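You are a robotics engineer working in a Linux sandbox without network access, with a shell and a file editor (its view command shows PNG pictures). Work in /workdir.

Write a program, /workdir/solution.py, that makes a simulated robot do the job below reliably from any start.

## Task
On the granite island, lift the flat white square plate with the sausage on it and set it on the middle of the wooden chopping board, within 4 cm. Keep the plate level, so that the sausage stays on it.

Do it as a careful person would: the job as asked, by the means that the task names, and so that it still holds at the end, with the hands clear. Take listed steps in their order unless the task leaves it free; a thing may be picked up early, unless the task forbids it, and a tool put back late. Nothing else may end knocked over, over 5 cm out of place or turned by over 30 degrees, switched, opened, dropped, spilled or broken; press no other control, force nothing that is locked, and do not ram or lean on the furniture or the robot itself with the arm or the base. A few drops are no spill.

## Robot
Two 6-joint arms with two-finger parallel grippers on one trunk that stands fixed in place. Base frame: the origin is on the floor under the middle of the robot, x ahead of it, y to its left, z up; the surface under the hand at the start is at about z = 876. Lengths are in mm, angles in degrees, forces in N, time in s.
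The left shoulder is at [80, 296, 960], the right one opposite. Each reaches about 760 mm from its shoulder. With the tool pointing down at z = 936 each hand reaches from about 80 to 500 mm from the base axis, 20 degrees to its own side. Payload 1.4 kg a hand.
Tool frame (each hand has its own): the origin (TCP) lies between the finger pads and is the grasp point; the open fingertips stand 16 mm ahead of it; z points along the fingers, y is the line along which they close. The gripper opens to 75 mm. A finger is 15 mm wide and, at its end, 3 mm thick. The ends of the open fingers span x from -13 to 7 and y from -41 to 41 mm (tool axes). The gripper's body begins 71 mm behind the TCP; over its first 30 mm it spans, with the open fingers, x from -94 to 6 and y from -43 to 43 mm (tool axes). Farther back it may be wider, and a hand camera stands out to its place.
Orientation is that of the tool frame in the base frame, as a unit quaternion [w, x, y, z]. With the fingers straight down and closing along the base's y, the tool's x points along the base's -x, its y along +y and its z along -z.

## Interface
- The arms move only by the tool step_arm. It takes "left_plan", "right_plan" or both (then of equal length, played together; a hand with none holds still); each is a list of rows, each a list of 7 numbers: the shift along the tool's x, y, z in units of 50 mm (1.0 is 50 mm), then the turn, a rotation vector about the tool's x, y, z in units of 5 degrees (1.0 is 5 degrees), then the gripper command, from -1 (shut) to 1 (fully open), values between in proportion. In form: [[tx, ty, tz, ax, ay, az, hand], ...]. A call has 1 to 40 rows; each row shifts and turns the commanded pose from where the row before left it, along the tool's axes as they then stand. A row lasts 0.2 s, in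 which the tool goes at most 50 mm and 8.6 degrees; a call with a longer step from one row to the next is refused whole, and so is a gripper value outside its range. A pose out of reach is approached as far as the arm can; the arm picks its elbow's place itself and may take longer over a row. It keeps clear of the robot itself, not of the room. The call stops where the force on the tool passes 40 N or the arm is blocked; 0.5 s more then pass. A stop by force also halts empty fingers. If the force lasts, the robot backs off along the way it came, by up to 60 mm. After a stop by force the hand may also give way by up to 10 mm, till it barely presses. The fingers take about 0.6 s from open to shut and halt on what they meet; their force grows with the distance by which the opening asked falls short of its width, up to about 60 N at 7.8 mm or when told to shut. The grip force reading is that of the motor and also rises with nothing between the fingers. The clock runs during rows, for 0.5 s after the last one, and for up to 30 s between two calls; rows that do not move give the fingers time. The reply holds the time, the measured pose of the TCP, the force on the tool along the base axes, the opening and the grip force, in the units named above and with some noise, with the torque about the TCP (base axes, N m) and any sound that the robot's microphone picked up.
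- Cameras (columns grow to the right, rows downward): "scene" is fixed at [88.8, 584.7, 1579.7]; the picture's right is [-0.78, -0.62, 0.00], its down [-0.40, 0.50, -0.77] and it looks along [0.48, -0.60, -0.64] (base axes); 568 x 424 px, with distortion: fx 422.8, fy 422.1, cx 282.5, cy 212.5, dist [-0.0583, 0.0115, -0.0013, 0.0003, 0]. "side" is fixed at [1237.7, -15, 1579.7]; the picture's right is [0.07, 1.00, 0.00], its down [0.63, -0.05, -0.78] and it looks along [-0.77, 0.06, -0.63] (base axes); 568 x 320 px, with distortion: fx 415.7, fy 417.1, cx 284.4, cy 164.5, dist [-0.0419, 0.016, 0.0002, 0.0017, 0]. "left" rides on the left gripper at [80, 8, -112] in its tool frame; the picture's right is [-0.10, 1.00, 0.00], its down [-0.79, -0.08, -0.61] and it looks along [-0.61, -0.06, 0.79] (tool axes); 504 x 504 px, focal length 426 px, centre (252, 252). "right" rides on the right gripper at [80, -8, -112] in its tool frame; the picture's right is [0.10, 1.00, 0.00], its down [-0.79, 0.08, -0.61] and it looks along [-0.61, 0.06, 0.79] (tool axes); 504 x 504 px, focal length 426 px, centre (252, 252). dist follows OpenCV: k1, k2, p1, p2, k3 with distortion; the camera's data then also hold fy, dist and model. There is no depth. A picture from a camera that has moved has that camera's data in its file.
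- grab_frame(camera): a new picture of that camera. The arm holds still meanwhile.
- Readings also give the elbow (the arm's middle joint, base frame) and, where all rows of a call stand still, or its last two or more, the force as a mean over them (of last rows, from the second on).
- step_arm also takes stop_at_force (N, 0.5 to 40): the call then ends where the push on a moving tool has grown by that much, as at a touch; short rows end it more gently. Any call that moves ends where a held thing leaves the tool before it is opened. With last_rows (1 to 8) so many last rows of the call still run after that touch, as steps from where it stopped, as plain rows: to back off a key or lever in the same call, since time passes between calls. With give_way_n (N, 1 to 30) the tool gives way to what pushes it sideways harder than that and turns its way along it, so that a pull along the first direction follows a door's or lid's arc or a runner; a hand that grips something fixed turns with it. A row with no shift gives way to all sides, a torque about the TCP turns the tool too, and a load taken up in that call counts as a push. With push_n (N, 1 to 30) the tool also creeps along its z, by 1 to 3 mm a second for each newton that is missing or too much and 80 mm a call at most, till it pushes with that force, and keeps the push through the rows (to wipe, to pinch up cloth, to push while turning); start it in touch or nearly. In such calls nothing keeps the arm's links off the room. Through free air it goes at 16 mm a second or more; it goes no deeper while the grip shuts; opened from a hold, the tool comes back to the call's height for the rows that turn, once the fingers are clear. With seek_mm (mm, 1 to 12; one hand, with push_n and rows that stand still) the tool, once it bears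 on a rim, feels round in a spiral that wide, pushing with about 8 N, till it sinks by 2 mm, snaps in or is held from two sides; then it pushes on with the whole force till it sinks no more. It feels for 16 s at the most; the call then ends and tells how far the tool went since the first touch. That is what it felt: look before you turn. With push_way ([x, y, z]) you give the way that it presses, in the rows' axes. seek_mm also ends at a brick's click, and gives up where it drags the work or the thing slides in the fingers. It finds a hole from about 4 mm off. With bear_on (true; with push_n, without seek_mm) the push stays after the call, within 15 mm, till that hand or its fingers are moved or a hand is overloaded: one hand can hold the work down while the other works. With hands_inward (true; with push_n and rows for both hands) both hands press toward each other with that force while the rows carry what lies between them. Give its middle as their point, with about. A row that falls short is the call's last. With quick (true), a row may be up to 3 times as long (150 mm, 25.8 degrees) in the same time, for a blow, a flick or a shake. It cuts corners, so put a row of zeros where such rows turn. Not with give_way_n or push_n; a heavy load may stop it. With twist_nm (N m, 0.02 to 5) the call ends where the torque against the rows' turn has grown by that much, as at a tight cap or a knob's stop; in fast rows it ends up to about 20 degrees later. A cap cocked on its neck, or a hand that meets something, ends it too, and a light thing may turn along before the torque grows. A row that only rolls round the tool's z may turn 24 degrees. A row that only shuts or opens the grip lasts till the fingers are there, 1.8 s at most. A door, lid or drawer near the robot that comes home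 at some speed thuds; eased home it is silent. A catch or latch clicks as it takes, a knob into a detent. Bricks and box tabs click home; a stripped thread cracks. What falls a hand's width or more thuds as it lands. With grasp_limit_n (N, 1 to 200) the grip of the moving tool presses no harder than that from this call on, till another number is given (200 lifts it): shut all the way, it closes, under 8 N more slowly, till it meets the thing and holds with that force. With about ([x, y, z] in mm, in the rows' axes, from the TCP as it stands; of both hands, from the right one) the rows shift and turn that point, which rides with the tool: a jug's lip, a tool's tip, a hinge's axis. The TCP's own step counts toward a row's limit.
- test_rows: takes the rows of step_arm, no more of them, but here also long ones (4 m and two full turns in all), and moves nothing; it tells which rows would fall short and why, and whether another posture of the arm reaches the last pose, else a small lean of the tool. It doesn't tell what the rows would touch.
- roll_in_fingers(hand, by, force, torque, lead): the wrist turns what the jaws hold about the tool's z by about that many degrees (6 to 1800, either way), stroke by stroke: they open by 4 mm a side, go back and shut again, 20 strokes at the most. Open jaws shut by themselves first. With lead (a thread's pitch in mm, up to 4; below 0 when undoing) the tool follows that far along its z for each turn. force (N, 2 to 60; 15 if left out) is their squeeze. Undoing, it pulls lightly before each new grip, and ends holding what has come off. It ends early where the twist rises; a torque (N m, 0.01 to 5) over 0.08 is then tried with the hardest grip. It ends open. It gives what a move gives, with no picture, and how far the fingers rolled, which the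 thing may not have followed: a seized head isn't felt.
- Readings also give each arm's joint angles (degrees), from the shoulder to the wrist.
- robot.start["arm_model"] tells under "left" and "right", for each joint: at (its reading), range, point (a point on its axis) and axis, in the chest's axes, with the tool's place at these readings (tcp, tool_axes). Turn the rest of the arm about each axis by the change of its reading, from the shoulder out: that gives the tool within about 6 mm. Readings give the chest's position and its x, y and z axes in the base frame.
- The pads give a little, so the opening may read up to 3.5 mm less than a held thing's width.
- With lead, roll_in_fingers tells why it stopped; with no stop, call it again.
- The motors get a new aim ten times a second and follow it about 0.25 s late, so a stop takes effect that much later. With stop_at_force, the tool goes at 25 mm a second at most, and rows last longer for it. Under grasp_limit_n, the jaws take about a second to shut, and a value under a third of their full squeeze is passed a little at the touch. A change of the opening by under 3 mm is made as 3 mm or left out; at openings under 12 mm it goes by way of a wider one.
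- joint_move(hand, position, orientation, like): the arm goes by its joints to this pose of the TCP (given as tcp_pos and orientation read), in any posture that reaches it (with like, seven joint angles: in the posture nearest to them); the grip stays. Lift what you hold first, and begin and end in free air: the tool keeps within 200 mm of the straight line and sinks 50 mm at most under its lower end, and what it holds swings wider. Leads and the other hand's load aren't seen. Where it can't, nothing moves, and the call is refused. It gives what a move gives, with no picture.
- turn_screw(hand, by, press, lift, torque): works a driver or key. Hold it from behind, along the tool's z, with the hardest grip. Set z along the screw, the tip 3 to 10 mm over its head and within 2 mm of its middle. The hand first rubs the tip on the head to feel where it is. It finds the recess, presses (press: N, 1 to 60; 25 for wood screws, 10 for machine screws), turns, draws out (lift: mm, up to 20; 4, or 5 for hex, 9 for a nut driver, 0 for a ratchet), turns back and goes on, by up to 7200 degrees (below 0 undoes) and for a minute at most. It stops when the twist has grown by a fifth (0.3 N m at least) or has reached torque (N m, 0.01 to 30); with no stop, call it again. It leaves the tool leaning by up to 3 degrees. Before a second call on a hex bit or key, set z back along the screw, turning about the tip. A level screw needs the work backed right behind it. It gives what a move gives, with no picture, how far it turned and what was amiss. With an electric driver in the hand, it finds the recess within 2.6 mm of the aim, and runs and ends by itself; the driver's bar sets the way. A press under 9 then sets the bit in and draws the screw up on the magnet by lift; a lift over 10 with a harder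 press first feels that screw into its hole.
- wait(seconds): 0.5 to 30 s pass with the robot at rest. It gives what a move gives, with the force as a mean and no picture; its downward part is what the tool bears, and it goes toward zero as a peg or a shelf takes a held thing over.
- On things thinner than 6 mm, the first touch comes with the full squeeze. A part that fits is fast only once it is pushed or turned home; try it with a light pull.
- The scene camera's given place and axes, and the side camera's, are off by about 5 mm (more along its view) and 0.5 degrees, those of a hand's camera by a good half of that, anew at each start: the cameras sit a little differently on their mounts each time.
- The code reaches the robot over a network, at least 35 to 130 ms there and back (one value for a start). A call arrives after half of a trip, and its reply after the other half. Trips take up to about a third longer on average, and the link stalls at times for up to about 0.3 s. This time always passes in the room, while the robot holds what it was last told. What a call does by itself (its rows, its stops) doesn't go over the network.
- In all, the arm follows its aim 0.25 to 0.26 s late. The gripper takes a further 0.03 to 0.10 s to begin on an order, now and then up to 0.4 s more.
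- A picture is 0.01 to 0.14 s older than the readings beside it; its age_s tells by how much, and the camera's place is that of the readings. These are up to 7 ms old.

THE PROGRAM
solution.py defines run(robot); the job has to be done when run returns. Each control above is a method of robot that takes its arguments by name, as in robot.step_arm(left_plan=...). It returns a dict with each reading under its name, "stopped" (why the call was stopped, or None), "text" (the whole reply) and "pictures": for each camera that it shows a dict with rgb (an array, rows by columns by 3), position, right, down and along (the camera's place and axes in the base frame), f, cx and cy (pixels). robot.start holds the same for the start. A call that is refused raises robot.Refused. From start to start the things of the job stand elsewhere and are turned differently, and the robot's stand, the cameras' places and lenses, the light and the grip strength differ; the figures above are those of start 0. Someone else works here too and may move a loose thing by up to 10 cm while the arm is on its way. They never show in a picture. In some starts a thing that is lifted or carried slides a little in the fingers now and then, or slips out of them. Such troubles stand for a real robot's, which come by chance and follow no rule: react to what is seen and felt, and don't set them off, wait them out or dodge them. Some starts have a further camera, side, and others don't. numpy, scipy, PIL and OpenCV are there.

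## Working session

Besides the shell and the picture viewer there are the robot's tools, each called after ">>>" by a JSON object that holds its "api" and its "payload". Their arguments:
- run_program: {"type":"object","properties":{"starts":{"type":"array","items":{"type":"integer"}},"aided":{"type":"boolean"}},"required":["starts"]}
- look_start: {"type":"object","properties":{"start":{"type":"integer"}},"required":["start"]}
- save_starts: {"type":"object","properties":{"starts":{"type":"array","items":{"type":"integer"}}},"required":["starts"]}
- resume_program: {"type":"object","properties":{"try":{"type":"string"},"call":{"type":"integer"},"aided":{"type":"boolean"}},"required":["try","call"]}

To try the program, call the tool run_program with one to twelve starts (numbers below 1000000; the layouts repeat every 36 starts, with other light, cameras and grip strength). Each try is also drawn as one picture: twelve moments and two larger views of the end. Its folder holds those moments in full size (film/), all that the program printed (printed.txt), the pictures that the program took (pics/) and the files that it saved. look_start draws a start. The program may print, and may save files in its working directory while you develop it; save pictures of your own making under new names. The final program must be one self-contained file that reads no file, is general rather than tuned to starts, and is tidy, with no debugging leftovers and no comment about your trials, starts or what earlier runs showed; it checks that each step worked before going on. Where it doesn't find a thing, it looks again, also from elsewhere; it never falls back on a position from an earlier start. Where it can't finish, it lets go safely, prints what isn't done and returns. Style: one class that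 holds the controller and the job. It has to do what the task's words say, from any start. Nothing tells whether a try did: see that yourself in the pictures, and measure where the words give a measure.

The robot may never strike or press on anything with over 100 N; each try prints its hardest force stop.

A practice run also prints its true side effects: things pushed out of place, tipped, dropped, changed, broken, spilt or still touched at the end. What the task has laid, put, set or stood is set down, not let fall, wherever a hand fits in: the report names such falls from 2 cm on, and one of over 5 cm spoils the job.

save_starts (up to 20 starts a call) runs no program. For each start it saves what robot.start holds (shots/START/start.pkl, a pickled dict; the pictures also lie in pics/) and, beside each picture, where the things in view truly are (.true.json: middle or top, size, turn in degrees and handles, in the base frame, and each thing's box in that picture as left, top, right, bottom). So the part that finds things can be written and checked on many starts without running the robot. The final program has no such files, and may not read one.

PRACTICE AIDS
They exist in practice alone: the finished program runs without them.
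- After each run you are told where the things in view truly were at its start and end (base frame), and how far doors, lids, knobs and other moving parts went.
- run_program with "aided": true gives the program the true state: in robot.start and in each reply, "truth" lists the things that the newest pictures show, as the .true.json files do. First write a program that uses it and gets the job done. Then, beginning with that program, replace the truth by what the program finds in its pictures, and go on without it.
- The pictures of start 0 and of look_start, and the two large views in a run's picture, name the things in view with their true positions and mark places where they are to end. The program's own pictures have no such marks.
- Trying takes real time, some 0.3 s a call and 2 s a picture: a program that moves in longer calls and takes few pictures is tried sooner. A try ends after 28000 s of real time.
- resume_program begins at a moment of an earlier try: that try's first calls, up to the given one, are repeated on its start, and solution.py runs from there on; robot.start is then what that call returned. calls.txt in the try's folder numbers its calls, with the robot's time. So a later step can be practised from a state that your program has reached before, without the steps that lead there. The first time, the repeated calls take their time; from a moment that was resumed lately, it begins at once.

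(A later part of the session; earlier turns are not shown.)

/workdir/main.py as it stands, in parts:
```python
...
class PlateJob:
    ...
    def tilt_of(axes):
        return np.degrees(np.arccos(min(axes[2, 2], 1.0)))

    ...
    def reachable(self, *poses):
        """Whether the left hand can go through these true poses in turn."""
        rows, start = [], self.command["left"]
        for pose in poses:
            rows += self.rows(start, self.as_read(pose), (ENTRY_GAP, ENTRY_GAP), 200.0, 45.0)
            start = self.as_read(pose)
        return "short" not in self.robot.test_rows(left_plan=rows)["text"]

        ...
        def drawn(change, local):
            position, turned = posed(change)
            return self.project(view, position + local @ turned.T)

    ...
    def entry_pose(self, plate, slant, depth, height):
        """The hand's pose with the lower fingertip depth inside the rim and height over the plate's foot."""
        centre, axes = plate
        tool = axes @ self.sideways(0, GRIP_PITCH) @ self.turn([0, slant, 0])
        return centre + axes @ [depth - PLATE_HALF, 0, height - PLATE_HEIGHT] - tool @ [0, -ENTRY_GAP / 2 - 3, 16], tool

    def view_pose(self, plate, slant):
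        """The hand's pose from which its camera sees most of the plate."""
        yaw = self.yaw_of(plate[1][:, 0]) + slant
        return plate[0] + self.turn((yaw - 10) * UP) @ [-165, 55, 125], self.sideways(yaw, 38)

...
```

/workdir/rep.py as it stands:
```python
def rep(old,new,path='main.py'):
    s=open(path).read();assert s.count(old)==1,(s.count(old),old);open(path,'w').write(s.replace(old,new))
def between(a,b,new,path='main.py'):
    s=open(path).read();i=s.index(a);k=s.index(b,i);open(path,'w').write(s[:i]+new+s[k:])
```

```bash
cd /workdir && cat > ed.py <<'EOF'
from rep import rep, between
rep('"""Open the fingers so that the lower one stays about where it is."""', '"""Open the fingers, rising a little so that the lower one keeps off the board."""')
rep('''                if self.reachable(self.view_pose(turned, slant), self.entry_pose(turned, slant, -22, 28), (position, axes), lifting):
''', '''                nearing = self.entry_pose(turned, slant, -22, 28)
                if self.reachable(self.view_pose(turned, slant), nearing, (position, axes), lifting):
''')
rep('"""Bring the plate over the spot, lower it level, and take the arm\'s lift off it till the hand bears down a little."""', '"""Bring the plate over the spot and lower it level, till the hand bears down on it a little."""')
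rep('''                slope = np.stack([((drawn(change + 0.05 * d, points) - pixels) * outward).sum(1) / 0.05 for d in np.eye(6)], 1)
''', '''                slope = np.stack([((drawn(change + 0.05 * nudge, points) - pixels) * outward).sum(1) / 0.05
                                  for nudge in np.eye(6)], 1)
''')
rep('''    def placed(self, plate):
        return np.linalg.norm((plate[0] - self.board[0])[:2]) < 25 and self.tilt_of(plate[1]) < 4

    def work(self):
''', '''    def off_middle(self, plate):
        return np.linalg.norm((plate[0] - self.board[0])[:2])

    def placed(self, plate):
        return self.off_middle(plate) < 25 and self.tilt_of(plate[1]) < 4

    def work(self):
        """Clear the right hand away, then pick and deliver till the plate is seen in place, with the hands clear."""
''')
rep("{np.linalg.norm((plate[0] - self.board[0])[:2]):.0f}", "{self.off_middle(plate):.0f}")
EOF
python ed.py; cp main.py solution.py; python -c "import solution; print([n%36 for n in (1012,2022,3033,4046,5058,6067,7078,8087,9005,10020,11000,12012)])"; wc -l solution.py
```

```text
[4, 6, 9, 14, 18, 19, 22, 23, 5, 12, 20, 24]
690 solution.py
```

>>> {"api": "run_program", "payload": {"starts": [1012,2022,3033,4046,5058,6067,7078,8087,9005,10020,11000,12012]}}

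```text
start 1012: the program crashed; ended at 3 s after 3 calls; force stops 0; side effects: none; picture: runs/037_start1012/film.png
truly, at the start (base frame, mm): square plate middle [628.0, -137.0, 925.0], turned 90.0 degrees; board top [836.0, 243.0, 936.0], turned 82.0 degrees; onion middle [553.0, -324.0, 947.0], turned 109.0 degrees; spice dish middle [317.0, 410.0, 930.0], turned 90.0 degrees; bay leaf middle [342.0, 437.0, 935.0], turned 48.0 degrees; bay leaf middle [306.0, 445.0, 936.0], turned 108.0 degrees; onion middle [617.0, -380.0, 952.0], turned 89.0 degrees; smoked sausage middle [626.0, -138.0, 934.0]; tomato middle [707.0, -298.0, 948.0]; utensil crock middle [440.0, 520.0, 994.0], turned 90.0 degrees; square bowl middle [625.0, -531.0, 945.0], turned 84.0 degrees; vegetable cupboard drawer middle [695.0, -117.0, 758.0], slid to 0.0 (shut 0.0, open 370.0); tomato middle [775.0, -410.0, 947.0]
truly, at the end (base frame, mm): square plate middle [628.0, -137.0, 925.0], turned 90.0 degrees; board top [836.0, 243.0, 936.0], turned 82.0 degrees; spice dish middle [317.0, 410.0, 930.0], turned 90.0 degrees; bay leaf middle [342.0, 437.0, 935.0], turned 48.0 degrees; bay leaf middle [306.0, 445.0, 936.0], turned 108.0 degrees; onion middle [553.0, -324.0, 947.0], turned 109.0 degrees; utensil crock middle [440.0, 520.0, 994.0], turned 90.0 degrees; onion middle [617.0, -380.0, 952.0], turned 89.0 degrees; square bowl middle [625.0, -531.0, 945.0], turned 84.0 degrees
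truly, parts that move: vegetable cupboard drawer slides from 0 (shut) to 370 (open) mm: 0 at the start, 0 to 0 on the way, 0 at the end
Traceback (most recent call last):
  File "solution.py", line 690, in run
    PlateJob(robot).work()
    ~~~~~~~~~~~~~~~~~~~~^^
  File "solution.py", line 670, in work
    plate = self.survey()
  File "solution.py", line 487, in survey
    plate, board = self.observe(self.mounts)
                   ~~~~~~~~~~~~^^^^^^^^^^^^^
  File "solution.py", line 439, in observe
    view = self.look(camera)
  File "solution.py", line 261, in look
    return self.make_view(camera, self.state["pictures"][camera])
           ~~~~~~~~~~~~~~^^^^^^^^^^^^^^^^^^^^^^^^^^^^^^^^^^^^^^^^
  File "solution.py", line 282, in make_view
    self.hide_arm(view, hand)
    ~~~~~~~~~~~~~^^^^^^^^^^^^
  File "solution.py", line 299, in hide_arm
    tcp, axes = self.pose(hand)
                ~~~~~~~~~^^^^^^
  File "solution.py", line 131, in pose
    w, x, y, z = self.state[hand + "_orientation"]
                 ~~~~~~~~~~^^^^^^^^^^^^^^^^^^^^^^^
KeyError: 'left_orientation'

start 2022: the program crashed; ended at 3 s after 3 calls; force stops 0; side effects: none; picture: runs/037_start2022/film.png
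truly, at the start (base frame, mm): square plate middle [528.0, -87.0, 925.0], turned 90.0 degrees; board top [682.0, 274.0, 936.0], turned -20.0 degrees; bay leaf middle [242.0, 487.0, 935.0], turned 48.0 degrees; spice dish middle [217.0, 460.0, 930.0], turned 90.0 degrees; bay leaf middle [206.0, 495.0, 936.0], turned 108.0 degrees; onion middle [453.0, -274.0, 947.0], turned 109.0 degrees; utensil crock middle [340.0, 570.0, 994.0], turned 90.0 degrees; onion middle [517.0, -330.0, 952.0], turned 89.0 degrees; square bowl middle [525.0, -481.0, 945.0], turned 84.0 degrees; smoked sausage middle [526.0, -88.0, 934.0]; tomato middle [607.0, -248.0, 948.0]; tomato middle [675.0, -360.0, 947.0]; vegetable cupboard drawer middle [595.0, -67.0, 758.0], slid to 0.0 (shut 0.0, open 370.0); wooden spoon middle [440.0, 810.0, 922.0], turned 94.0 degrees; ladle middle [540.0, -705.0, 958.0], turned -178.0 degrees
truly, at the end (base frame, mm): square plate middle [528.0, -87.0, 925.0], turned 90.0 degrees; board top [682.0, 274.0, 936.0], turned -20.0 degrees; bay leaf middle [242.0, 487.0, 935.0], turned 48.0 degrees; spice dish middle [217.0, 460.0, 930.0], turned 90.0 degrees; bay leaf middle [206.0, 495.0, 936.0], turned 108.0 degrees; utensil crock middle [340.0, 570.0, 994.0], turned 90.0 degrees; onion middle [453.0, -274.0, 947.0], turned 109.0 degrees; onion middle [517.0, -330.0, 952.0], turned 89.0 degrees; square bowl middle [525.0, -481.0, 945.0], turned 84.0 degrees; ladle middle [540.0, -705.0, 958.0], turned -178.0 degrees; tomato middle [607.0, -248.0, 948.0]; smoked sausage middle [526.0, -88.0, 934.0]; tomato middle [675.0, -360.0, 947.0]; wooden spoon middle [440.0, 810.0, 922.0], turned 94.0 degrees
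truly, parts that move: vegetable cupboard drawer slides from 0 (shut) to 370 (open) mm: 0 at the start, 0 to 0 on the way, 0 at the end
Traceback (most recent call last):
  File "solution.py", line 690, in run
    PlateJob(robot).work()
    ~~~~~~~~~~~~~~~~~~~~^^
  File "solution.py", line 670, in work
    plate = self.survey()
  File "solution.py", line 487, in survey
    plate, board = self.observe(self.mounts)
                   ~~~~~~~~~~~~^^^^^^^^^^^^^
  File "solution.py", line 439, in observe
    view = self.look(camera)
  File "solution.py", line 261, in look
    return self.make_view(camera, self.state["pictures"][camera])
           ~~~~~~~~~~~~~~^^^^^^^^^^^^^^^^^^^^^^^^^^^^^^^^^^^^^^^^
  File "solution.py", line 282, in make_view
    self.hide_arm(view, hand)
    ~~~~~~~~~~~~~^^^^^^^^^^^^
  File "solution.py", line 299, in hide_arm
    tcp, axes = self.pose(hand)
                ~~~~~~~~~^^^^^^
  File "solution.py", line 131, in pose
    w, x, y, z = self.state[hand + "_orientation"]
                 ~~~~~~~~~~^^^^^^^^^^^^^^^^^^^^^^^
KeyError: 'left_orientation'

start 3033: the program crashed; ended at 3 s after 3 calls; force stops 0; side effects: none; picture: runs/037_start3033/film.png
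truly, at the start (base frame, mm): square plate middle [628.0, -137.0, 925.0], turned 90.0 degrees; board top [689.0, 204.0, 936.0], turned -13.0 degrees; spice dish middle [317.0, 410.0, 930.0], turned 90.0 degrees; onion middle [553.0, -324.0, 947.0], turned 109.0 degrees; bay leaf middle [342.0, 437.0, 935.0], turned 48.0 degrees; bay leaf middle [306.0, 445.0, 936.0], turned 108.0 degrees; onion middle [617.0, -380.0, 952.0], turned 89.0 degrees; smoked sausage middle [626.0, -138.0, 934.0]; tomato middle [707.0, -298.0, 948.0]; utensil crock middle [440.0, 520.0, 994.0], turned 90.0 degrees; square bowl middle [625.0, -531.0, 945.0], turned 84.0 degrees; vegetable cupboard drawer middle [695.0, -117.0, 758.0], slid to 0.0 (shut 0.0, open 370.0); wooden board middle [689.0, 204.0, 925.0], turned -13.0 degrees; tomato middle [775.0, -410.0, 947.0]
truly, at the end (base frame, mm): square plate middle [628.0, -137.0, 925.0], turned 90.0 degrees; board top [689.0, 204.0, 936.0], turned -13.0 degrees; spice dish middle [317.0, 410.0, 930.0], turned 90.0 degrees; bay leaf middle [342.0, 437.0, 935.0], turned 48.0 degrees; bay leaf middle [306.0, 445.0, 936.0], turned 108.0 degrees; onion middle [553.0, -324.0, 947.0], turned 109.0 degrees; utensil crock middle [440.0, 520.0, 994.0], turned 90.0 degrees; onion middle [617.0, -380.0, 952.0], turned 89.0 degrees; wooden board middle [689.0, 204.0, 925.0], turned -13.0 degrees; square bowl middle [625.0, -531.0, 945.0], turned 84.0 degrees
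truly, parts that move: vegetable cupboard drawer slides from 0 (shut) to 370 (open) mm: 0 at the start, 0 to 0 on the way, 0 at the end
Traceback (most recent call last):
  File "solution.py", line 690, in run
    PlateJob(robot).work()
    ~~~~~~~~~~~~~~~~~~~~^^
  File "solution.py", line 670, in work
    plate = self.survey()
  File "solution.py", line 487, in survey
    plate, board = self.observe(self.mounts)
                   ~~~~~~~~~~~~^^^^^^^^^^^^^
  File "solution.py", line 439, in observe
    view = self.look(camera)
  File "solution.py", line 261, in look
    return self.make_view(camera, self.state["pictures"][camera])
           ~~~~~~~~~~~~~~^^^^^^^^^^^^^^^^^^^^^^^^^^^^^^^^^^^^^^^^
  File "solution.py", line 282, in make_view
    self.hide_arm(view, hand)
    ~~~~~~~~~~~~~^^^^^^^^^^^^
  File "solution.py", line 299, in hide_arm
    tcp, axes = self.pose(hand)
                ~~~~~~~~~^^^^^^
  File "solution.py", line 131, in pose
    w, x, y, z = self.state[hand + "_orientation"]
                 ~~~~~~~~~~^^^^^^^^^^^^^^^^^^^^^^^
KeyError: 'left_orientation'

start 4046: the program crashed; ended at 3 s after 3 calls; force stops 0; side effects: none; picture: runs/037_start4046/film.png
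truly, at the start (base frame, mm): square plate middle [528.0, -37.0, 925.0], turned 90.0 degrees; board top [544.0, 321.0, 936.0], turned 155.0 degrees; spice dish middle [217.0, 510.0, 930.0], turned 90.0 degrees; bay leaf middle [242.0, 537.0, 935.0], turned 48.0 degrees; bay leaf middle [206.0, 545.0, 936.0], turned 108.0 degrees; onion middle [453.0, -224.0, 947.0], turned 109.0 degrees; utensil crock middle [340.0, 620.0, 994.0], turned 90.0 degrees; onion middle [517.0, -280.0, 952.0], turned 89.0 degrees; square bowl middle [525.0, -431.0, 945.0], turned 84.0 degrees; smoked sausage middle [526.0, -38.0, 934.0]; tomato middle [607.0, -198.0, 948.0]; wooden board middle [544.0, 321.0, 925.0], turned 155.0 degrees; tomato middle [675.0, -310.0, 947.0]; vegetable cupboard drawer middle [595.0, -17.0, 758.0], slid to 0.0 (shut 0.0, open 370.0); ladle middle [540.0, -655.0, 958.0], turned -178.0 degrees
truly, at the end (base frame, mm): square plate middle [528.0, -37.0, 925.0], turned 90.0 degrees; board top [544.0, 321.0, 936.0], turned 155.0 degrees; spice dish middle [217.0, 510.0, 930.0], turned 90.0 degrees; bay leaf middle [242.0, 537.0, 935.0], turned 48.0 degrees; bay leaf middle [206.0, 545.0, 936.0], turned 108.0 degrees; utensil crock middle [340.0, 620.0, 994.0], turned 90.0 degrees; onion middle [453.0, -224.0, 947.0], turned 109.0 degrees; square bowl middle [525.0, -431.0, 945.0], turned 84.0 degrees; onion middle [517.0, -280.0, 952.0], turned 89.0 degrees; ladle middle [540.0, -655.0, 958.0], turned -178.0 degrees; wooden board middle [544.0, 321.0, 925.0], turned 155.0 degrees; olive oil bottle middle [270.0, -800.0, 1058.0], turned 100.0 degrees; tomato middle [607.0, -198.0, 948.0]; tomato middle [675.0, -310.0, 947.0]
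truly, parts that move: vegetable cupboard drawer slides from 0 (shut) to 370 (open) mm: 0 at the start, 0 to 0 on the way, 0 at the end
Traceback (most recent call last):
  File "solution.py", line 690, in run
    PlateJob(robot).work()
    ~~~~~~~~~~~~~~~~~~~~^^
  File "solution.py", line 670, in work
    plate = self.survey()
  File "solution.py", line 487, in survey
    plate, board = self.observe(self.mounts)
                   ~~~~~~~~~~~~^^^^^^^^^^^^^
  File "solution.py", line 439, in observe
    view = self.look(camera)
  File "solution.py", line 261, in look
    return self.make_view(camera, self.state["pictures"][camera])
           ~~~~~~~~~~~~~~^^^^^^^^^^^^^^^^^^^^^^^^^^^^^^^^^^^^^^^^
  File "solution.py", line 282, in make_view
    self.hide_arm(view, hand)
    ~~~~~~~~~~~~~^^^^^^^^^^^^
  File "solution.py", line 299, in hide_arm
    tcp, axes = self.pose(hand)
                ~~~~~~~~~^^^^^^
  File "solution.py", line 131, in pose
    w, x, y, z = self.state[hand + "_orientation"]
                 ~~~~~~~~~~^^^^^^^^^^^^^^^^^^^^^^^
KeyError: 'left_orientation'

start 5058: the program crashed; ended at 3 s after 3 calls; force stops 0; side effects: none; picture: runs/037_start5058/film.png
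truly, at the start (base frame, mm): square plate middle [528.0, -87.0, 925.0], turned 90.0 degrees; board top [668.0, 209.0, 936.0], turned 169.0 degrees; bay leaf middle [242.0, 487.0, 935.0], turned 48.0 degrees; bay leaf middle [206.0, 495.0, 936.0], turned 108.0 degrees; spice dish middle [217.0, 460.0, 930.0], turned 90.0 degrees; utensil crock middle [340.0, 570.0, 994.0], turned 90.0 degrees; onion middle [453.0, -274.0, 947.0], turned 109.0 degrees; onion middle [517.0, -330.0, 952.0], turned 89.0 degrees; square bowl middle [525.0, -481.0, 945.0], turned 84.0 degrees; smoked sausage middle [526.0, -88.0, 934.0]; tomato middle [607.0, -248.0, 948.0]; tomato middle [675.0, -360.0, 947.0]; vegetable cupboard drawer middle [595.0, -67.0, 758.0], slid to 0.0 (shut 0.0, open 370.0); wooden spoon middle [440.0, 810.0, 922.0], turned 94.0 degrees; ladle middle [540.0, -705.0, 958.0], turned -178.0 degrees
truly, at the end (base frame, mm): square plate middle [528.0, -87.0, 925.0], turned 90.0 degrees; board top [668.0, 209.0, 936.0], turned 169.0 degrees; bay leaf middle [242.0, 487.0, 935.0], turned 48.0 degrees; bay leaf middle [206.0, 495.0, 936.0], turned 108.0 degrees; spice dish middle [217.0, 460.0, 930.0], turned 90.0 degrees; utensil crock middle [340.0, 570.0, 994.0], turned 90.0 degrees; onion middle [453.0, -274.0, 947.0], turned 109.0 degrees; onion middle [517.0, -330.0, 952.0], turned 89.0 degrees; square bowl middle [525.0, -481.0, 945.0], turned 84.0 degrees; ladle middle [540.0, -705.0, 958.0], turned -178.0 degrees; tomato middle [607.0, -248.0, 948.0]; smoked sausage middle [526.0, -88.0, 934.0]; tomato middle [675.0, -360.0, 947.0]; wooden spoon middle [440.0, 810.0, 922.0], turned 94.0 degrees
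truly, parts that move: vegetable cupboard drawer slides from 0 (shut) to 370 (open) mm: 0 at the start, 0 to 0 on the way, 0 at the end
Traceback (most recent call last):
  File "solution.py", line 690, in run
    PlateJob(robot).work()
    ~~~~~~~~~~~~~~~~~~~~^^
  File "solution.py", line 670, in work
    plate = self.survey()
  File "solution.py", line 487, in survey
    plate, board = self.observe(self.mounts)
                   ~~~~~~~~~~~~^^^^^^^^^^^^^
  File "solution.py", line 439, in observe
    view = self.look(camera)
  File "solution.py", line 261, in look
    return self.make_view(camera, self.state["pictures"][camera])
           ~~~~~~~~~~~~~~^^^^^^^^^^^^^^^^^^^^^^^^^^^^^^^^^^^^^^^^
  File "solution.py", line 282, in make_view
    self.hide_arm(view, hand)
    ~~~~~~~~~~~~~^^^^^^^^^^^^
  File "solution.py", line 299, in hide_arm
    tcp, axes = self.pose(hand)
                ~~~~~~~~~^^^^^^
  File "solution.py", line 131, in pose
    w, x, y, z = self.state[hand + "_orientation"]
                 ~~~~~~~~~~^^^^^^^^^^^^^^^^^^^^^^^
KeyError: 'left_orientation'

start 6067: the program crashed; ended at 3 s after 3 calls; force stops 0; side effects: none; picture: runs/037_start6067/film.png
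truly, at the start (base frame, mm): square plate middle [528.0, -87.0, 925.0], turned 90.0 degrees; board top [687.0, 334.0, 936.0], turned 39.0 degrees; bay leaf middle [242.0, 487.0, 935.0], turned 48.0 degrees; bay leaf middle [206.0, 495.0, 936.0], turned 108.0 degrees; spice dish middle [217.0, 460.0, 930.0], turned 90.0 degrees; utensil crock middle [340.0, 570.0, 994.0], turned 90.0 degrees; onion middle [453.0, -274.0, 947.0], turned 109.0 degrees; onion middle [517.0, -330.0, 952.0], turned 89.0 degrees; square bowl middle [525.0, -481.0, 945.0], turned 84.0 degrees; smoked sausage middle [526.0, -88.0, 934.0]; tomato middle [607.0, -248.0, 948.0]; tomato middle [675.0, -360.0, 947.0]; vegetable cupboard drawer middle [595.0, -67.0, 758.0], slid to 0.0 (shut 0.0, open 370.0); wooden spoon middle [440.0, 810.0, 922.0], turned 94.0 degrees; ladle middle [540.0, -705.0, 958.0], turned -178.0 degrees
truly, at the end (base frame, mm): square plate middle [528.0, -87.0, 925.0], turned 90.0 degrees; board top [687.0, 334.0, 936.0], turned 39.0 degrees; bay leaf middle [242.0, 487.0, 935.0], turned 48.0 degrees; bay leaf middle [206.0, 495.0, 936.0], turned 108.0 degrees; spice dish middle [217.0, 460.0, 930.0], turned 90.0 degrees; utensil crock middle [340.0, 570.0, 994.0], turned 90.0 degrees; onion middle [453.0, -274.0, 947.0], turned 109.0 degrees; onion middle [517.0, -330.0, 952.0], turned 89.0 degrees; square bowl middle [525.0, -481.0, 945.0], turned 84.0 degrees; ladle middle [540.0, -705.0, 958.0], turned -178.0 degrees; tomato middle [607.0, -248.0, 948.0]; smoked sausage middle [526.0, -88.0, 934.0]; tomato middle [675.0, -360.0, 947.0]; wooden spoon middle [440.0, 810.0, 922.0], turned 94.0 degrees; olive oil bottle middle [270.0, -850.0, 1058.0], turned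 100.0 degrees
truly, parts that move: vegetable cupboard drawer slides from 0 (shut) to 370 (open) mm: 0 at the start, 0 to 0 on the way, 0 at the end
Traceback (most recent call last):
  File "solution.py", line 690, in run
    PlateJob(robot).work()
    ~~~~~~~~~~~~~~~~~~~~^^
  File "solution.py", line 670, in work
    plate = self.survey()
  File "solution.py", line 487, in survey
    plate, board = self.observe(self.mounts)
                   ~~~~~~~~~~~~^^^^^^^^^^^^^
  File "solution.py", line 439, in observe
    view = self.look(camera)
  File "solution.py", line 261, in look
    return self.make_view(camera, self.state["pictures"][camera])
           ~~~~~~~~~~~~~~^^^^^^^^^^^^^^^^^^^^^^^^^^^^^^^^^^^^^^^^
  File "solution.py", line 282, in make_view
    self.hide_arm(view, hand)
    ~~~~~~~~~~~~~^^^^^^^^^^^^
  File "solution.py", line 299, in hide_arm
    tcp, axes = self.pose(hand)
                ~~~~~~~~~^^^^^^
  File "solution.py", line 131, in pose
    w, x, y, z = self.state[hand + "_orientation"]
                 ~~~~~~~~~~^^^^^^^^^^^^^^^^^^^^^^^
KeyError: 'left_orientation'

start 7078: the program crashed; ended at 3 s after 3 calls; force stops 0; side effects: none; picture: runs/037_start7078/film.png
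truly, at the start (base frame, mm): square plate middle [528.0, -87.0, 925.0], turned 90.0 degrees; board top [587.0, 259.0, 936.0], turned 124.0 degrees; bay leaf middle [242.0, 487.0, 935.0], turned 48.0 degrees; spice dish middle [217.0, 460.0, 930.0], turned 90.0 degrees; bay leaf middle [206.0, 495.0, 936.0], turned 108.0 degrees; onion middle [453.0, -274.0, 947.0], turned 109.0 degrees; utensil crock middle [340.0, 570.0, 994.0], turned 90.0 degrees; onion middle [517.0, -330.0, 952.0], turned 89.0 degrees; square bowl middle [525.0, -481.0, 945.0], turned 84.0 degrees; smoked sausage middle [526.0, -88.0, 934.0]; tomato middle [607.0, -248.0, 948.0]; tomato middle [675.0, -360.0, 947.0]; vegetable cupboard drawer middle [595.0, -67.0, 758.0], slid to 0.0 (shut 0.0, open 370.0); wooden board middle [587.0, 259.0, 925.0], turned 124.0 degrees; wooden spoon middle [440.0, 810.0, 922.0], turned 94.0 degrees; ladle middle [540.0, -705.0, 958.0], turned -178.0 degrees
truly, at the end (base frame, mm): square plate middle [528.0, -87.0, 925.0], turned 90.0 degrees; board top [587.0, 259.0, 936.0], turned 124.0 degrees; bay leaf middle [242.0, 487.0, 935.0], turned 48.0 degrees; spice dish middle [217.0, 460.0, 930.0], turned 90.0 degrees; bay leaf middle [206.0, 495.0, 936.0], turned 108.0 degrees; utensil crock middle [340.0, 570.0, 994.0], turned 90.0 degrees; onion middle [453.0, -274.0, 947.0], turned 109.0 degrees; onion middle [517.0, -330.0, 952.0], turned 89.0 degrees; square bowl middle [525.0, -481.0, 945.0], turned 84.0 degrees; ladle middle [540.0, -705.0, 958.0], turned -178.0 degrees; tomato middle [607.0, -248.0, 948.0]; wooden board middle [587.0, 259.0, 925.0], turned 124.0 degrees; smoked sausage middle [526.0, -88.0, 934.0]; tomato middle [675.0,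 -360.0, 947.0]; wooden spoon middle [440.0, 810.0, 922.0], turned 94.0 degrees; olive oil bottle middle [270.0, -850.0, 1058.0], turned 100.0 degrees
truly, parts that move: vegetable cupboard drawer slides from 0 (shut) to 370 (open) mm: 0 at the start, 0 to 0 on the way, 0 at the end
Traceback (most recent call last):
  File "solution.py", line 690, in run
    PlateJob(robot).work()
    ~~~~~~~~~~~~~~~~~~~~^^
  File "solution.py", line 670, in work
    plate = self.survey()
  File "solution.py", line 487, in survey
    plate, board = self.observe(self.mounts)
                   ~~~~~~~~~~~~^^^^^^^^^^^^^
  File "solution.py", line 439, in observe
    view = self.look(camera)
  File "solution.py", line 261, in look
    return self.make_view(camera, self.state["pictures"][camera])
           ~~~~~~~~~~~~~~^^^^^^^^^^^^^^^^^^^^^^^^^^^^^^^^^^^^^^^^
  File "solution.py", line 282, in make_view
    self.hide_arm(view, hand)
    ~~~~~~~~~~~~~^^^^^^^^^^^^
  File "solution.py", line 299, in hide_arm
    tcp, axes = self.pose(hand)
                ~~~~~~~~~^^^^^^
  File "solution.py", line 131, in pose
    w, x, y, z = self.state[hand + "_orientation"]
                 ~~~~~~~~~~^^^^^^^^^^^^^^^^^^^^^^^
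KeyError: 'left_orientation'

start 8087: the program crashed; ended at 3 s after 3 calls; force stops 0; side effects: none; picture: runs/037_start8087/film.png
truly, at the start (base frame, mm): square plate middle [628.0, -137.0, 925.0], turned 90.0 degrees; board top [663.0, 215.0, 936.0], turned -70.0 degrees; onion middle [553.0, -324.0, 947.0], turned 109.0 degrees; spice dish middle [317.0, 410.0, 930.0], turned 90.0 degrees; bay leaf middle [342.0, 437.0, 935.0], turned 48.0 degrees; bay leaf middle [306.0, 445.0, 936.0], turned 108.0 degrees; onion middle [617.0, -380.0, 952.0], turned 89.0 degrees; smoked sausage middle [626.0, -138.0, 934.0]; tomato middle [707.0, -298.0, 948.0]; utensil crock middle [440.0, 520.0, 994.0], turned 90.0 degrees; square bowl middle [625.0, -531.0, 945.0], turned 84.0 degrees; wooden board middle [663.0, 215.0, 925.0], turned -70.0 degrees; vegetable cupboard drawer middle [695.0, -117.0, 758.0], slid to 0.0 (shut 0.0, open 370.0); tomato middle [775.0, -410.0, 947.0]
truly, at the end (base frame, mm): square plate middle [628.0, -137.0, 925.0], turned 90.0 degrees; board top [663.0, 215.0, 936.0], turned -70.0 degrees; spice dish middle [317.0, 410.0, 930.0], turned 90.0 degrees; bay leaf middle [342.0, 437.0, 935.0], turned 48.0 degrees; bay leaf middle [306.0, 445.0, 936.0], turned 108.0 degrees; onion middle [553.0, -324.0, 947.0], turned 109.0 degrees; utensil crock middle [440.0, 520.0, 994.0], turned 90.0 degrees; wooden board middle [663.0, 215.0, 925.0], turned -70.0 degrees; onion middle [617.0, -380.0, 952.0], turned 89.0 degrees; square bowl middle [625.0, -531.0, 945.0], turned 84.0 degrees
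truly, parts that move: vegetable cupboard drawer slides from 0 (shut) to 370 (open) mm: 0 at the start, 0 to 0 on the way, 0 at the end
Traceback (most recent call last):
  File "solution.py", line 690, in run
    PlateJob(robot).work()
    ~~~~~~~~~~~~~~~~~~~~^^
  File "solution.py", line 670, in work
    plate = self.survey()
  File "solution.py", line 487, in survey
    plate, board = self.observe(self.mounts)
                   ~~~~~~~~~~~~^^^^^^^^^^^^^
  File "solution.py", line 439, in observe
    view = self.look(camera)
  File "solution.py", line 261, in look
    return self.make_view(camera, self.state["pictures"][camera])
           ~~~~~~~~~~~~~~^^^^^^^^^^^^^^^^^^^^^^^^^^^^^^^^^^^^^^^^
  File "solution.py", line 282, in make_view
    self.hide_arm(view, hand)
    ~~~~~~~~~~~~~^^^^^^^^^^^^
  File "solution.py", line 299, in hide_arm
    tcp, axes = self.pose(hand)
                ~~~~~~~~~^^^^^^
  File "solution.py", line 131, in pose
    w, x, y, z = self.state[hand + "_orientation"]
                 ~~~~~~~~~~^^^^^^^^^^^^^^^^^^^^^^^
KeyError: 'left_orientation'

start 9005: the program crashed; ended at 3 s after 3 calls; force stops 0; side effects: none; picture: runs/037_start9005/film.png
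truly, at the start (base frame, mm): square plate middle [528.0, 13.0, 925.0], turned 90.0 degrees; board top [705.0, 396.0, 936.0], turned 77.0 degrees; onion middle [453.0, -174.0, 947.0], turned 109.0 degrees; onion middle [517.0, -230.0, 952.0], turned 89.0 degrees; square bowl middle [525.0, -381.0, 945.0], turned 84.0 degrees; spice dish middle [217.0, 560.0, 930.0], turned 90.0 degrees; tomato middle [607.0, -148.0, 948.0]; smoked sausage middle [526.0, 12.0, 934.0]; utensil crock middle [340.0, 670.0, 994.0], turned 90.0 degrees; tomato middle [675.0, -260.0, 947.0]; ladle middle [540.0, -605.0, 958.0], turned -178.0 degrees; wooden board middle [705.0, 396.0, 925.0], turned 77.0 degrees; vegetable cupboard drawer middle [595.0, 33.0, 758.0], slid to 0.0 (shut 0.0, open 370.0)
truly, at the end (base frame, mm): square plate middle [528.0, 13.0, 925.0], turned 90.0 degrees; board top [705.0, 396.0, 936.0], turned 77.0 degrees; spice dish middle [217.0, 560.0, 930.0], turned 90.0 degrees; square bowl middle [525.0, -381.0, 945.0], turned 84.0 degrees; ladle middle [540.0, -605.0, 958.0], turned -178.0 degrees; onion middle [453.0, -174.0, 947.0], turned 109.0 degrees; onion middle [517.0, -230.0, 952.0], turned 89.0 degrees; olive oil bottle middle [270.0, -750.0, 1058.0], turned 100.0 degrees; smoked sausage middle [526.0, 12.0, 934.0]; utensil crock middle [340.0, 670.0, 994.0], turned 90.0 degrees; wooden board middle [705.0, 396.0, 925.0], turned 77.0 degrees; vegetable cupboard drawer middle [595.0, 33.0, 758.0], slid to 0.0 (shut 0.0, open 370.0); tomato middle [607.0, -148.0, 948.0]
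truly, parts that move: vegetable cupboard drawer slides from 0 (shut) to 370 (open) mm: 0 at the start, 0 to 0 on the way, 0 at the end
Traceback (most recent call last):
  File "solution.py", line 690, in run
    PlateJob(robot).work()
    ~~~~~~~~~~~~~~~~~~~~^^
  File "solution.py", line 670, in work
    plate = self.survey()
  File "solution.py", line 487, in survey
    plate, board = self.observe(self.mounts)
                   ~~~~~~~~~~~~^^^^^^^^^^^^^
  File "solution.py", line 439, in observe
    view = self.look(camera)
  File "solution.py", line 261, in look
    return self.make_view(camera, self.state["pictures"][camera])
           ~~~~~~~~~~~~~~^^^^^^^^^^^^^^^^^^^^^^^^^^^^^^^^^^^^^^^^
  File "solution.py", line 282, in make_view
    self.hide_arm(view, hand)
    ~~~~~~~~~~~~~^^^^^^^^^^^^
  File "solution.py", line 299, in hide_arm
    tcp, axes = self.pose(hand)
                ~~~~~~~~~^^^^^^
  File "solution.py", line 131, in pose
    w, x, y, z = self.state[hand + "_orientation"]
                 ~~~~~~~~~~^^^^^^^^^^^^^^^^^^^^^^^
KeyError: 'left_orientation'

start 10020: the program crashed; ended at 3 s after 3 calls; force stops 0; side effects: none; picture: runs/037_start10020/film.png
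truly, at the start (base frame, mm): square plate middle [528.0, 13.0, 925.0], turned 90.0 degrees; board top [610.0, 332.0, 936.0], turned 96.0 degrees; onion middle [453.0, -174.0, 947.0], turned 109.0 degrees; onion middle [517.0, -230.0, 952.0], turned 89.0 degrees; square bowl middle [525.0, -381.0, 945.0], turned 84.0 degrees; spice dish middle [217.0, 560.0, 930.0], turned 90.0 degrees; bay leaf middle [242.0, 587.0, 935.0], turned 48.0 degrees; wooden board middle [610.0, 332.0, 925.0], turned 96.0 degrees; bay leaf middle [206.0, 595.0, 936.0], turned 108.0 degrees; tomato middle [607.0, -148.0, 948.0]; smoked sausage middle [526.0, 12.0, 934.0]; utensil crock middle [340.0, 670.0, 994.0], turned 90.0 degrees; tomato middle [675.0, -260.0, 947.0]; ladle middle [540.0, -605.0, 958.0], turned -178.0 degrees; vegetable cupboard drawer middle [595.0, 33.0, 758.0], slid to 0.0 (shut 0.0, open 370.0)
truly, at the end (base frame, mm): square plate middle [528.0, 13.0, 925.0], turned 90.0 degrees; board top [610.0, 332.0, 936.0], turned 96.0 degrees; spice dish middle [217.0, 560.0, 930.0], turned 90.0 degrees; square bowl middle [525.0, -381.0, 945.0], turned 84.0 degrees; bay leaf middle [242.0, 587.0, 935.0], turned 48.0 degrees; ladle middle [540.0, -605.0, 958.0], turned -178.0 degrees; wooden board middle [610.0, 332.0, 925.0], turned 96.0 degrees; onion middle [453.0, -174.0, 947.0], turned 109.0 degrees; bay leaf middle [206.0, 595.0, 936.0], turned 108.0 degrees; onion middle [517.0, -230.0, 952.0], turned 89.0 degrees; olive oil bottle middle [270.0, -750.0, 1058.0], turned 100.0 degrees; smoked sausage middle [526.0, 12.0, 934.0]; utensil crock middle [340.0, 670.0, 994.0], turned 90.0 degrees; vegetable cupboard drawer middle [595.0, 33.0, 758.0], slid to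 0.0 (shut 0.0, open 370.0); tomato middle [607.0, -148.0, 948.0]
truly, parts that move: vegetable cupboard drawer slides from 0 (shut) to 370 (open) mm: 0 at the start, 0 to 0 on the way, 0 at the end
Traceback (most recent call last):
  File "solution.py", line 690, in run
    PlateJob(robot).work()
    ~~~~~~~~~~~~~~~~~~~~^^
  File "solution.py", line 670, in work
    plate = self.survey()
  File "solution.py", line 487, in survey
    plate, board = self.observe(self.mounts)
                   ~~~~~~~~~~~~^^^^^^^^^^^^^
  File "solution.py", line 439, in observe
    view = self.look(camera)
  File "solution.py", line 261, in look
    return self.make_view(camera, self.state["pictures"][camera])
           ~~~~~~~~~~~~~~^^^^^^^^^^^^^^^^^^^^^^^^^^^^^^^^^^^^^^^^
  File "solution.py", line 282, in make_view
    self.hide_arm(view, hand)
    ~~~~~~~~~~~~~^^^^^^^^^^^^
  File "solution.py", line 299, in hide_arm
    tcp, axes = self.pose(hand)
                ~~~~~~~~~^^^^^^
  File "solution.py", line 131, in pose
    w, x, y, z = self.state[hand + "_orientation"]
                 ~~~~~~~~~~^^^^^^^^^^^^^^^^^^^^^^^
KeyError: 'left_orientation'

start 11000: the program crashed; ended at 3 s after 3 calls; force stops 0; side effects: none; picture: runs/037_start11000/film.png
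truly, at the start (base frame, mm): square plate middle [528.0, -37.0, 925.0], turned 90.0 degrees; board top [698.0, 317.0, 936.0], turned 61.0 degrees; onion middle [453.0, -224.0, 947.0], turned 109.0 degrees; onion middle [517.0, -280.0, 952.0], turned 89.0 degrees; spice dish middle [217.0, 510.0, 930.0], turned 90.0 degrees; square bowl middle [525.0, -431.0, 945.0], turned 84.0 degrees; bay leaf middle [242.0, 537.0, 935.0], turned 48.0 degrees; smoked sausage middle [526.0, -38.0, 934.0]; bay leaf middle [206.0, 545.0, 936.0], turned 108.0 degrees; tomato middle [607.0, -198.0, 948.0]; utensil crock middle [340.0, 620.0, 994.0], turned 90.0 degrees; tomato middle [675.0, -310.0, 947.0]; vegetable cupboard drawer middle [595.0, -17.0, 758.0], slid to 0.0 (shut 0.0, open 370.0); wooden board middle [698.0, 317.0, 925.0], turned 61.0 degrees; ladle middle [540.0, -655.0, 958.0], turned -178.0 degrees
truly, at the end (base frame, mm): square plate middle [528.0, -37.0, 925.0], turned 90.0 degrees; board top [698.0, 317.0, 936.0], turned 61.0 degrees; onion middle [453.0, -224.0, 947.0], turned 109.0 degrees; spice dish middle [217.0, 510.0, 930.0], turned 90.0 degrees; square bowl middle [525.0, -431.0, 945.0], turned 84.0 degrees; bay leaf middle [242.0, 537.0, 935.0], turned 48.0 degrees; onion middle [517.0, -280.0, 952.0], turned 89.0 degrees; bay leaf middle [206.0, 545.0, 936.0], turned 108.0 degrees; ladle middle [540.0, -655.0, 958.0], turned -178.0 degrees; smoked sausage middle [526.0, -38.0, 934.0]; utensil crock middle [340.0, 620.0, 994.0], turned 90.0 degrees; olive oil bottle middle [270.0, -800.0, 1058.0], turned 100.0 degrees; wooden board middle [698.0, 317.0, 925.0], turned 61.0 degrees; tomato middle [607.0, -198.0, 948.0]; vegetable cupboard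 drawer middle [595.0, -17.0, 758.0], slid to 0.0 (shut 0.0, open 370.0); tomato middle [675.0, -310.0, 947.0]
truly, parts that move: vegetable cupboard drawer slides from 0 (shut) to 370 (open) mm: 0 at the start, 0 to 0 on the way, 0 at the end
Traceback (most recent call last):
  File "solution.py", line 690, in run
    PlateJob(robot).work()
    ~~~~~~~~~~~~~~~~~~~~^^
  File "solution.py", line 670, in work
    plate = self.survey()
  File "solution.py", line 487, in survey
    plate, board = self.observe(self.mounts)
                   ~~~~~~~~~~~~^^^^^^^^^^^^^
  File "solution.py", line 439, in observe
    view = self.look(camera)
  File "solution.py", line 261, in look
    return self.make_view(camera, self.state["pictures"][camera])
           ~~~~~~~~~~~~~~^^^^^^^^^^^^^^^^^^^^^^^^^^^^^^^^^^^^^^^^
  File "solution.py", line 282, in make_view
    self.hide_arm(view, hand)
    ~~~~~~~~~~~~~^^^^^^^^^^^^
  File "solution.py", line 299, in hide_arm
    tcp, axes = self.pose(hand)
                ~~~~~~~~~^^^^^^
  File "solution.py", line 131, in pose
    w, x, y, z = self.state[hand + "_orientation"]
                 ~~~~~~~~~~^^^^^^^^^^^^^^^^^^^^^^^
KeyError: 'left_orientation'

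start 12012: the program crashed; ended at 3 s after 3 calls; force stops 0; side effects: none; picture: runs/037_start12012/film.png
truly, at the start (base frame, mm): square plate middle [528.0, -37.0, 925.0], turned 90.0 degrees; board top [630.0, 314.0, 936.0], turned 22.0 degrees; onion middle [453.0, -224.0, 947.0], turned 109.0 degrees; onion middle [517.0, -280.0, 952.0], turned 89.0 degrees; spice dish middle [217.0, 510.0, 930.0], turned 90.0 degrees; square bowl middle [525.0, -431.0, 945.0], turned 84.0 degrees; bay leaf middle [242.0, 537.0, 935.0], turned 48.0 degrees; smoked sausage middle [526.0, -38.0, 934.0]; tomato middle [607.0, -198.0, 948.0]; bay leaf middle [206.0, 545.0, 936.0], turned 108.0 degrees; wooden board middle [630.0, 314.0, 925.0], turned 22.0 degrees; tomato middle [675.0, -310.0, 947.0]; utensil crock middle [340.0, 620.0, 994.0], turned 90.0 degrees; vegetable cupboard drawer middle [595.0, -17.0, 758.0], slid to 0.0 (shut 0.0, open 370.0)
truly, at the end (base frame, mm): square plate middle [528.0, -37.0, 925.0], turned 90.0 degrees; board top [630.0, 314.0, 936.0], turned 22.0 degrees; onion middle [453.0, -224.0, 947.0], turned 109.0 degrees; square bowl middle [525.0, -431.0, 945.0], turned 84.0 degrees; spice dish middle [217.0, 510.0, 930.0], turned 90.0 degrees; onion middle [517.0, -280.0, 952.0], turned 89.0 degrees; bay leaf middle [242.0, 537.0, 935.0], turned 48.0 degrees; bay leaf middle [206.0, 545.0, 936.0], turned 108.0 degrees; ladle middle [540.0, -655.0, 958.0], turned -178.0 degrees; wooden board middle [630.0, 314.0, 925.0], turned 22.0 degrees; smoked sausage middle [526.0, -38.0, 934.0]; utensil crock middle [340.0, 620.0, 994.0], turned 90.0 degrees; olive oil bottle middle [270.0, -800.0, 1058.0], turned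 100.0 degrees; vegetable cupboard drawer middle [595.0, -17.0, 758.0], slid to 0.0 (shut 0.0, open 370.0); tomato middle [607.0, -198.0, 948.0]; tomato middle [675.0, -310.0, 947.0]
truly, parts that move: vegetable cupboard drawer slides from 0 (shut) to 370 (open) mm: 0 at the start, 0 to 0 on the way, 0 at the end
Traceback (most recent call last):
  File "solution.py", line 690, in run
    PlateJob(robot).work()
    ~~~~~~~~~~~~~~~~~~~~^^
  File "solution.py", line 670, in work
    plate = self.survey()
  File "solution.py", line 487, in survey
    plate, board = self.observe(self.mounts)
                   ~~~~~~~~~~~~^^^^^^^^^^^^^
  File "solution.py", line 439, in observe
    view = self.look(camera)
  File "solution.py", line 261, in look
    return self.make_view(camera, self.state["pictures"][camera])
           ~~~~~~~~~~~~~~^^^^^^^^^^^^^^^^^^^^^^^^^^^^^^^^^^^^^^^^
  File "solution.py", line 282, in make_view
    self.hide_arm(view, hand)
    ~~~~~~~~~~~~~^^^^^^^^^^^^
  File "solution.py", line 299, in hide_arm
    tcp, axes = self.pose(hand)
                ~~~~~~~~~^^^^^^
  File "solution.py", line 131, in pose
    w, x, y, z = self.state[hand + "_orientation"]
                 ~~~~~~~~~~^^^^^^^^^^^^^^^^^^^^^^^
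KeyError: 'left_orientation'
```

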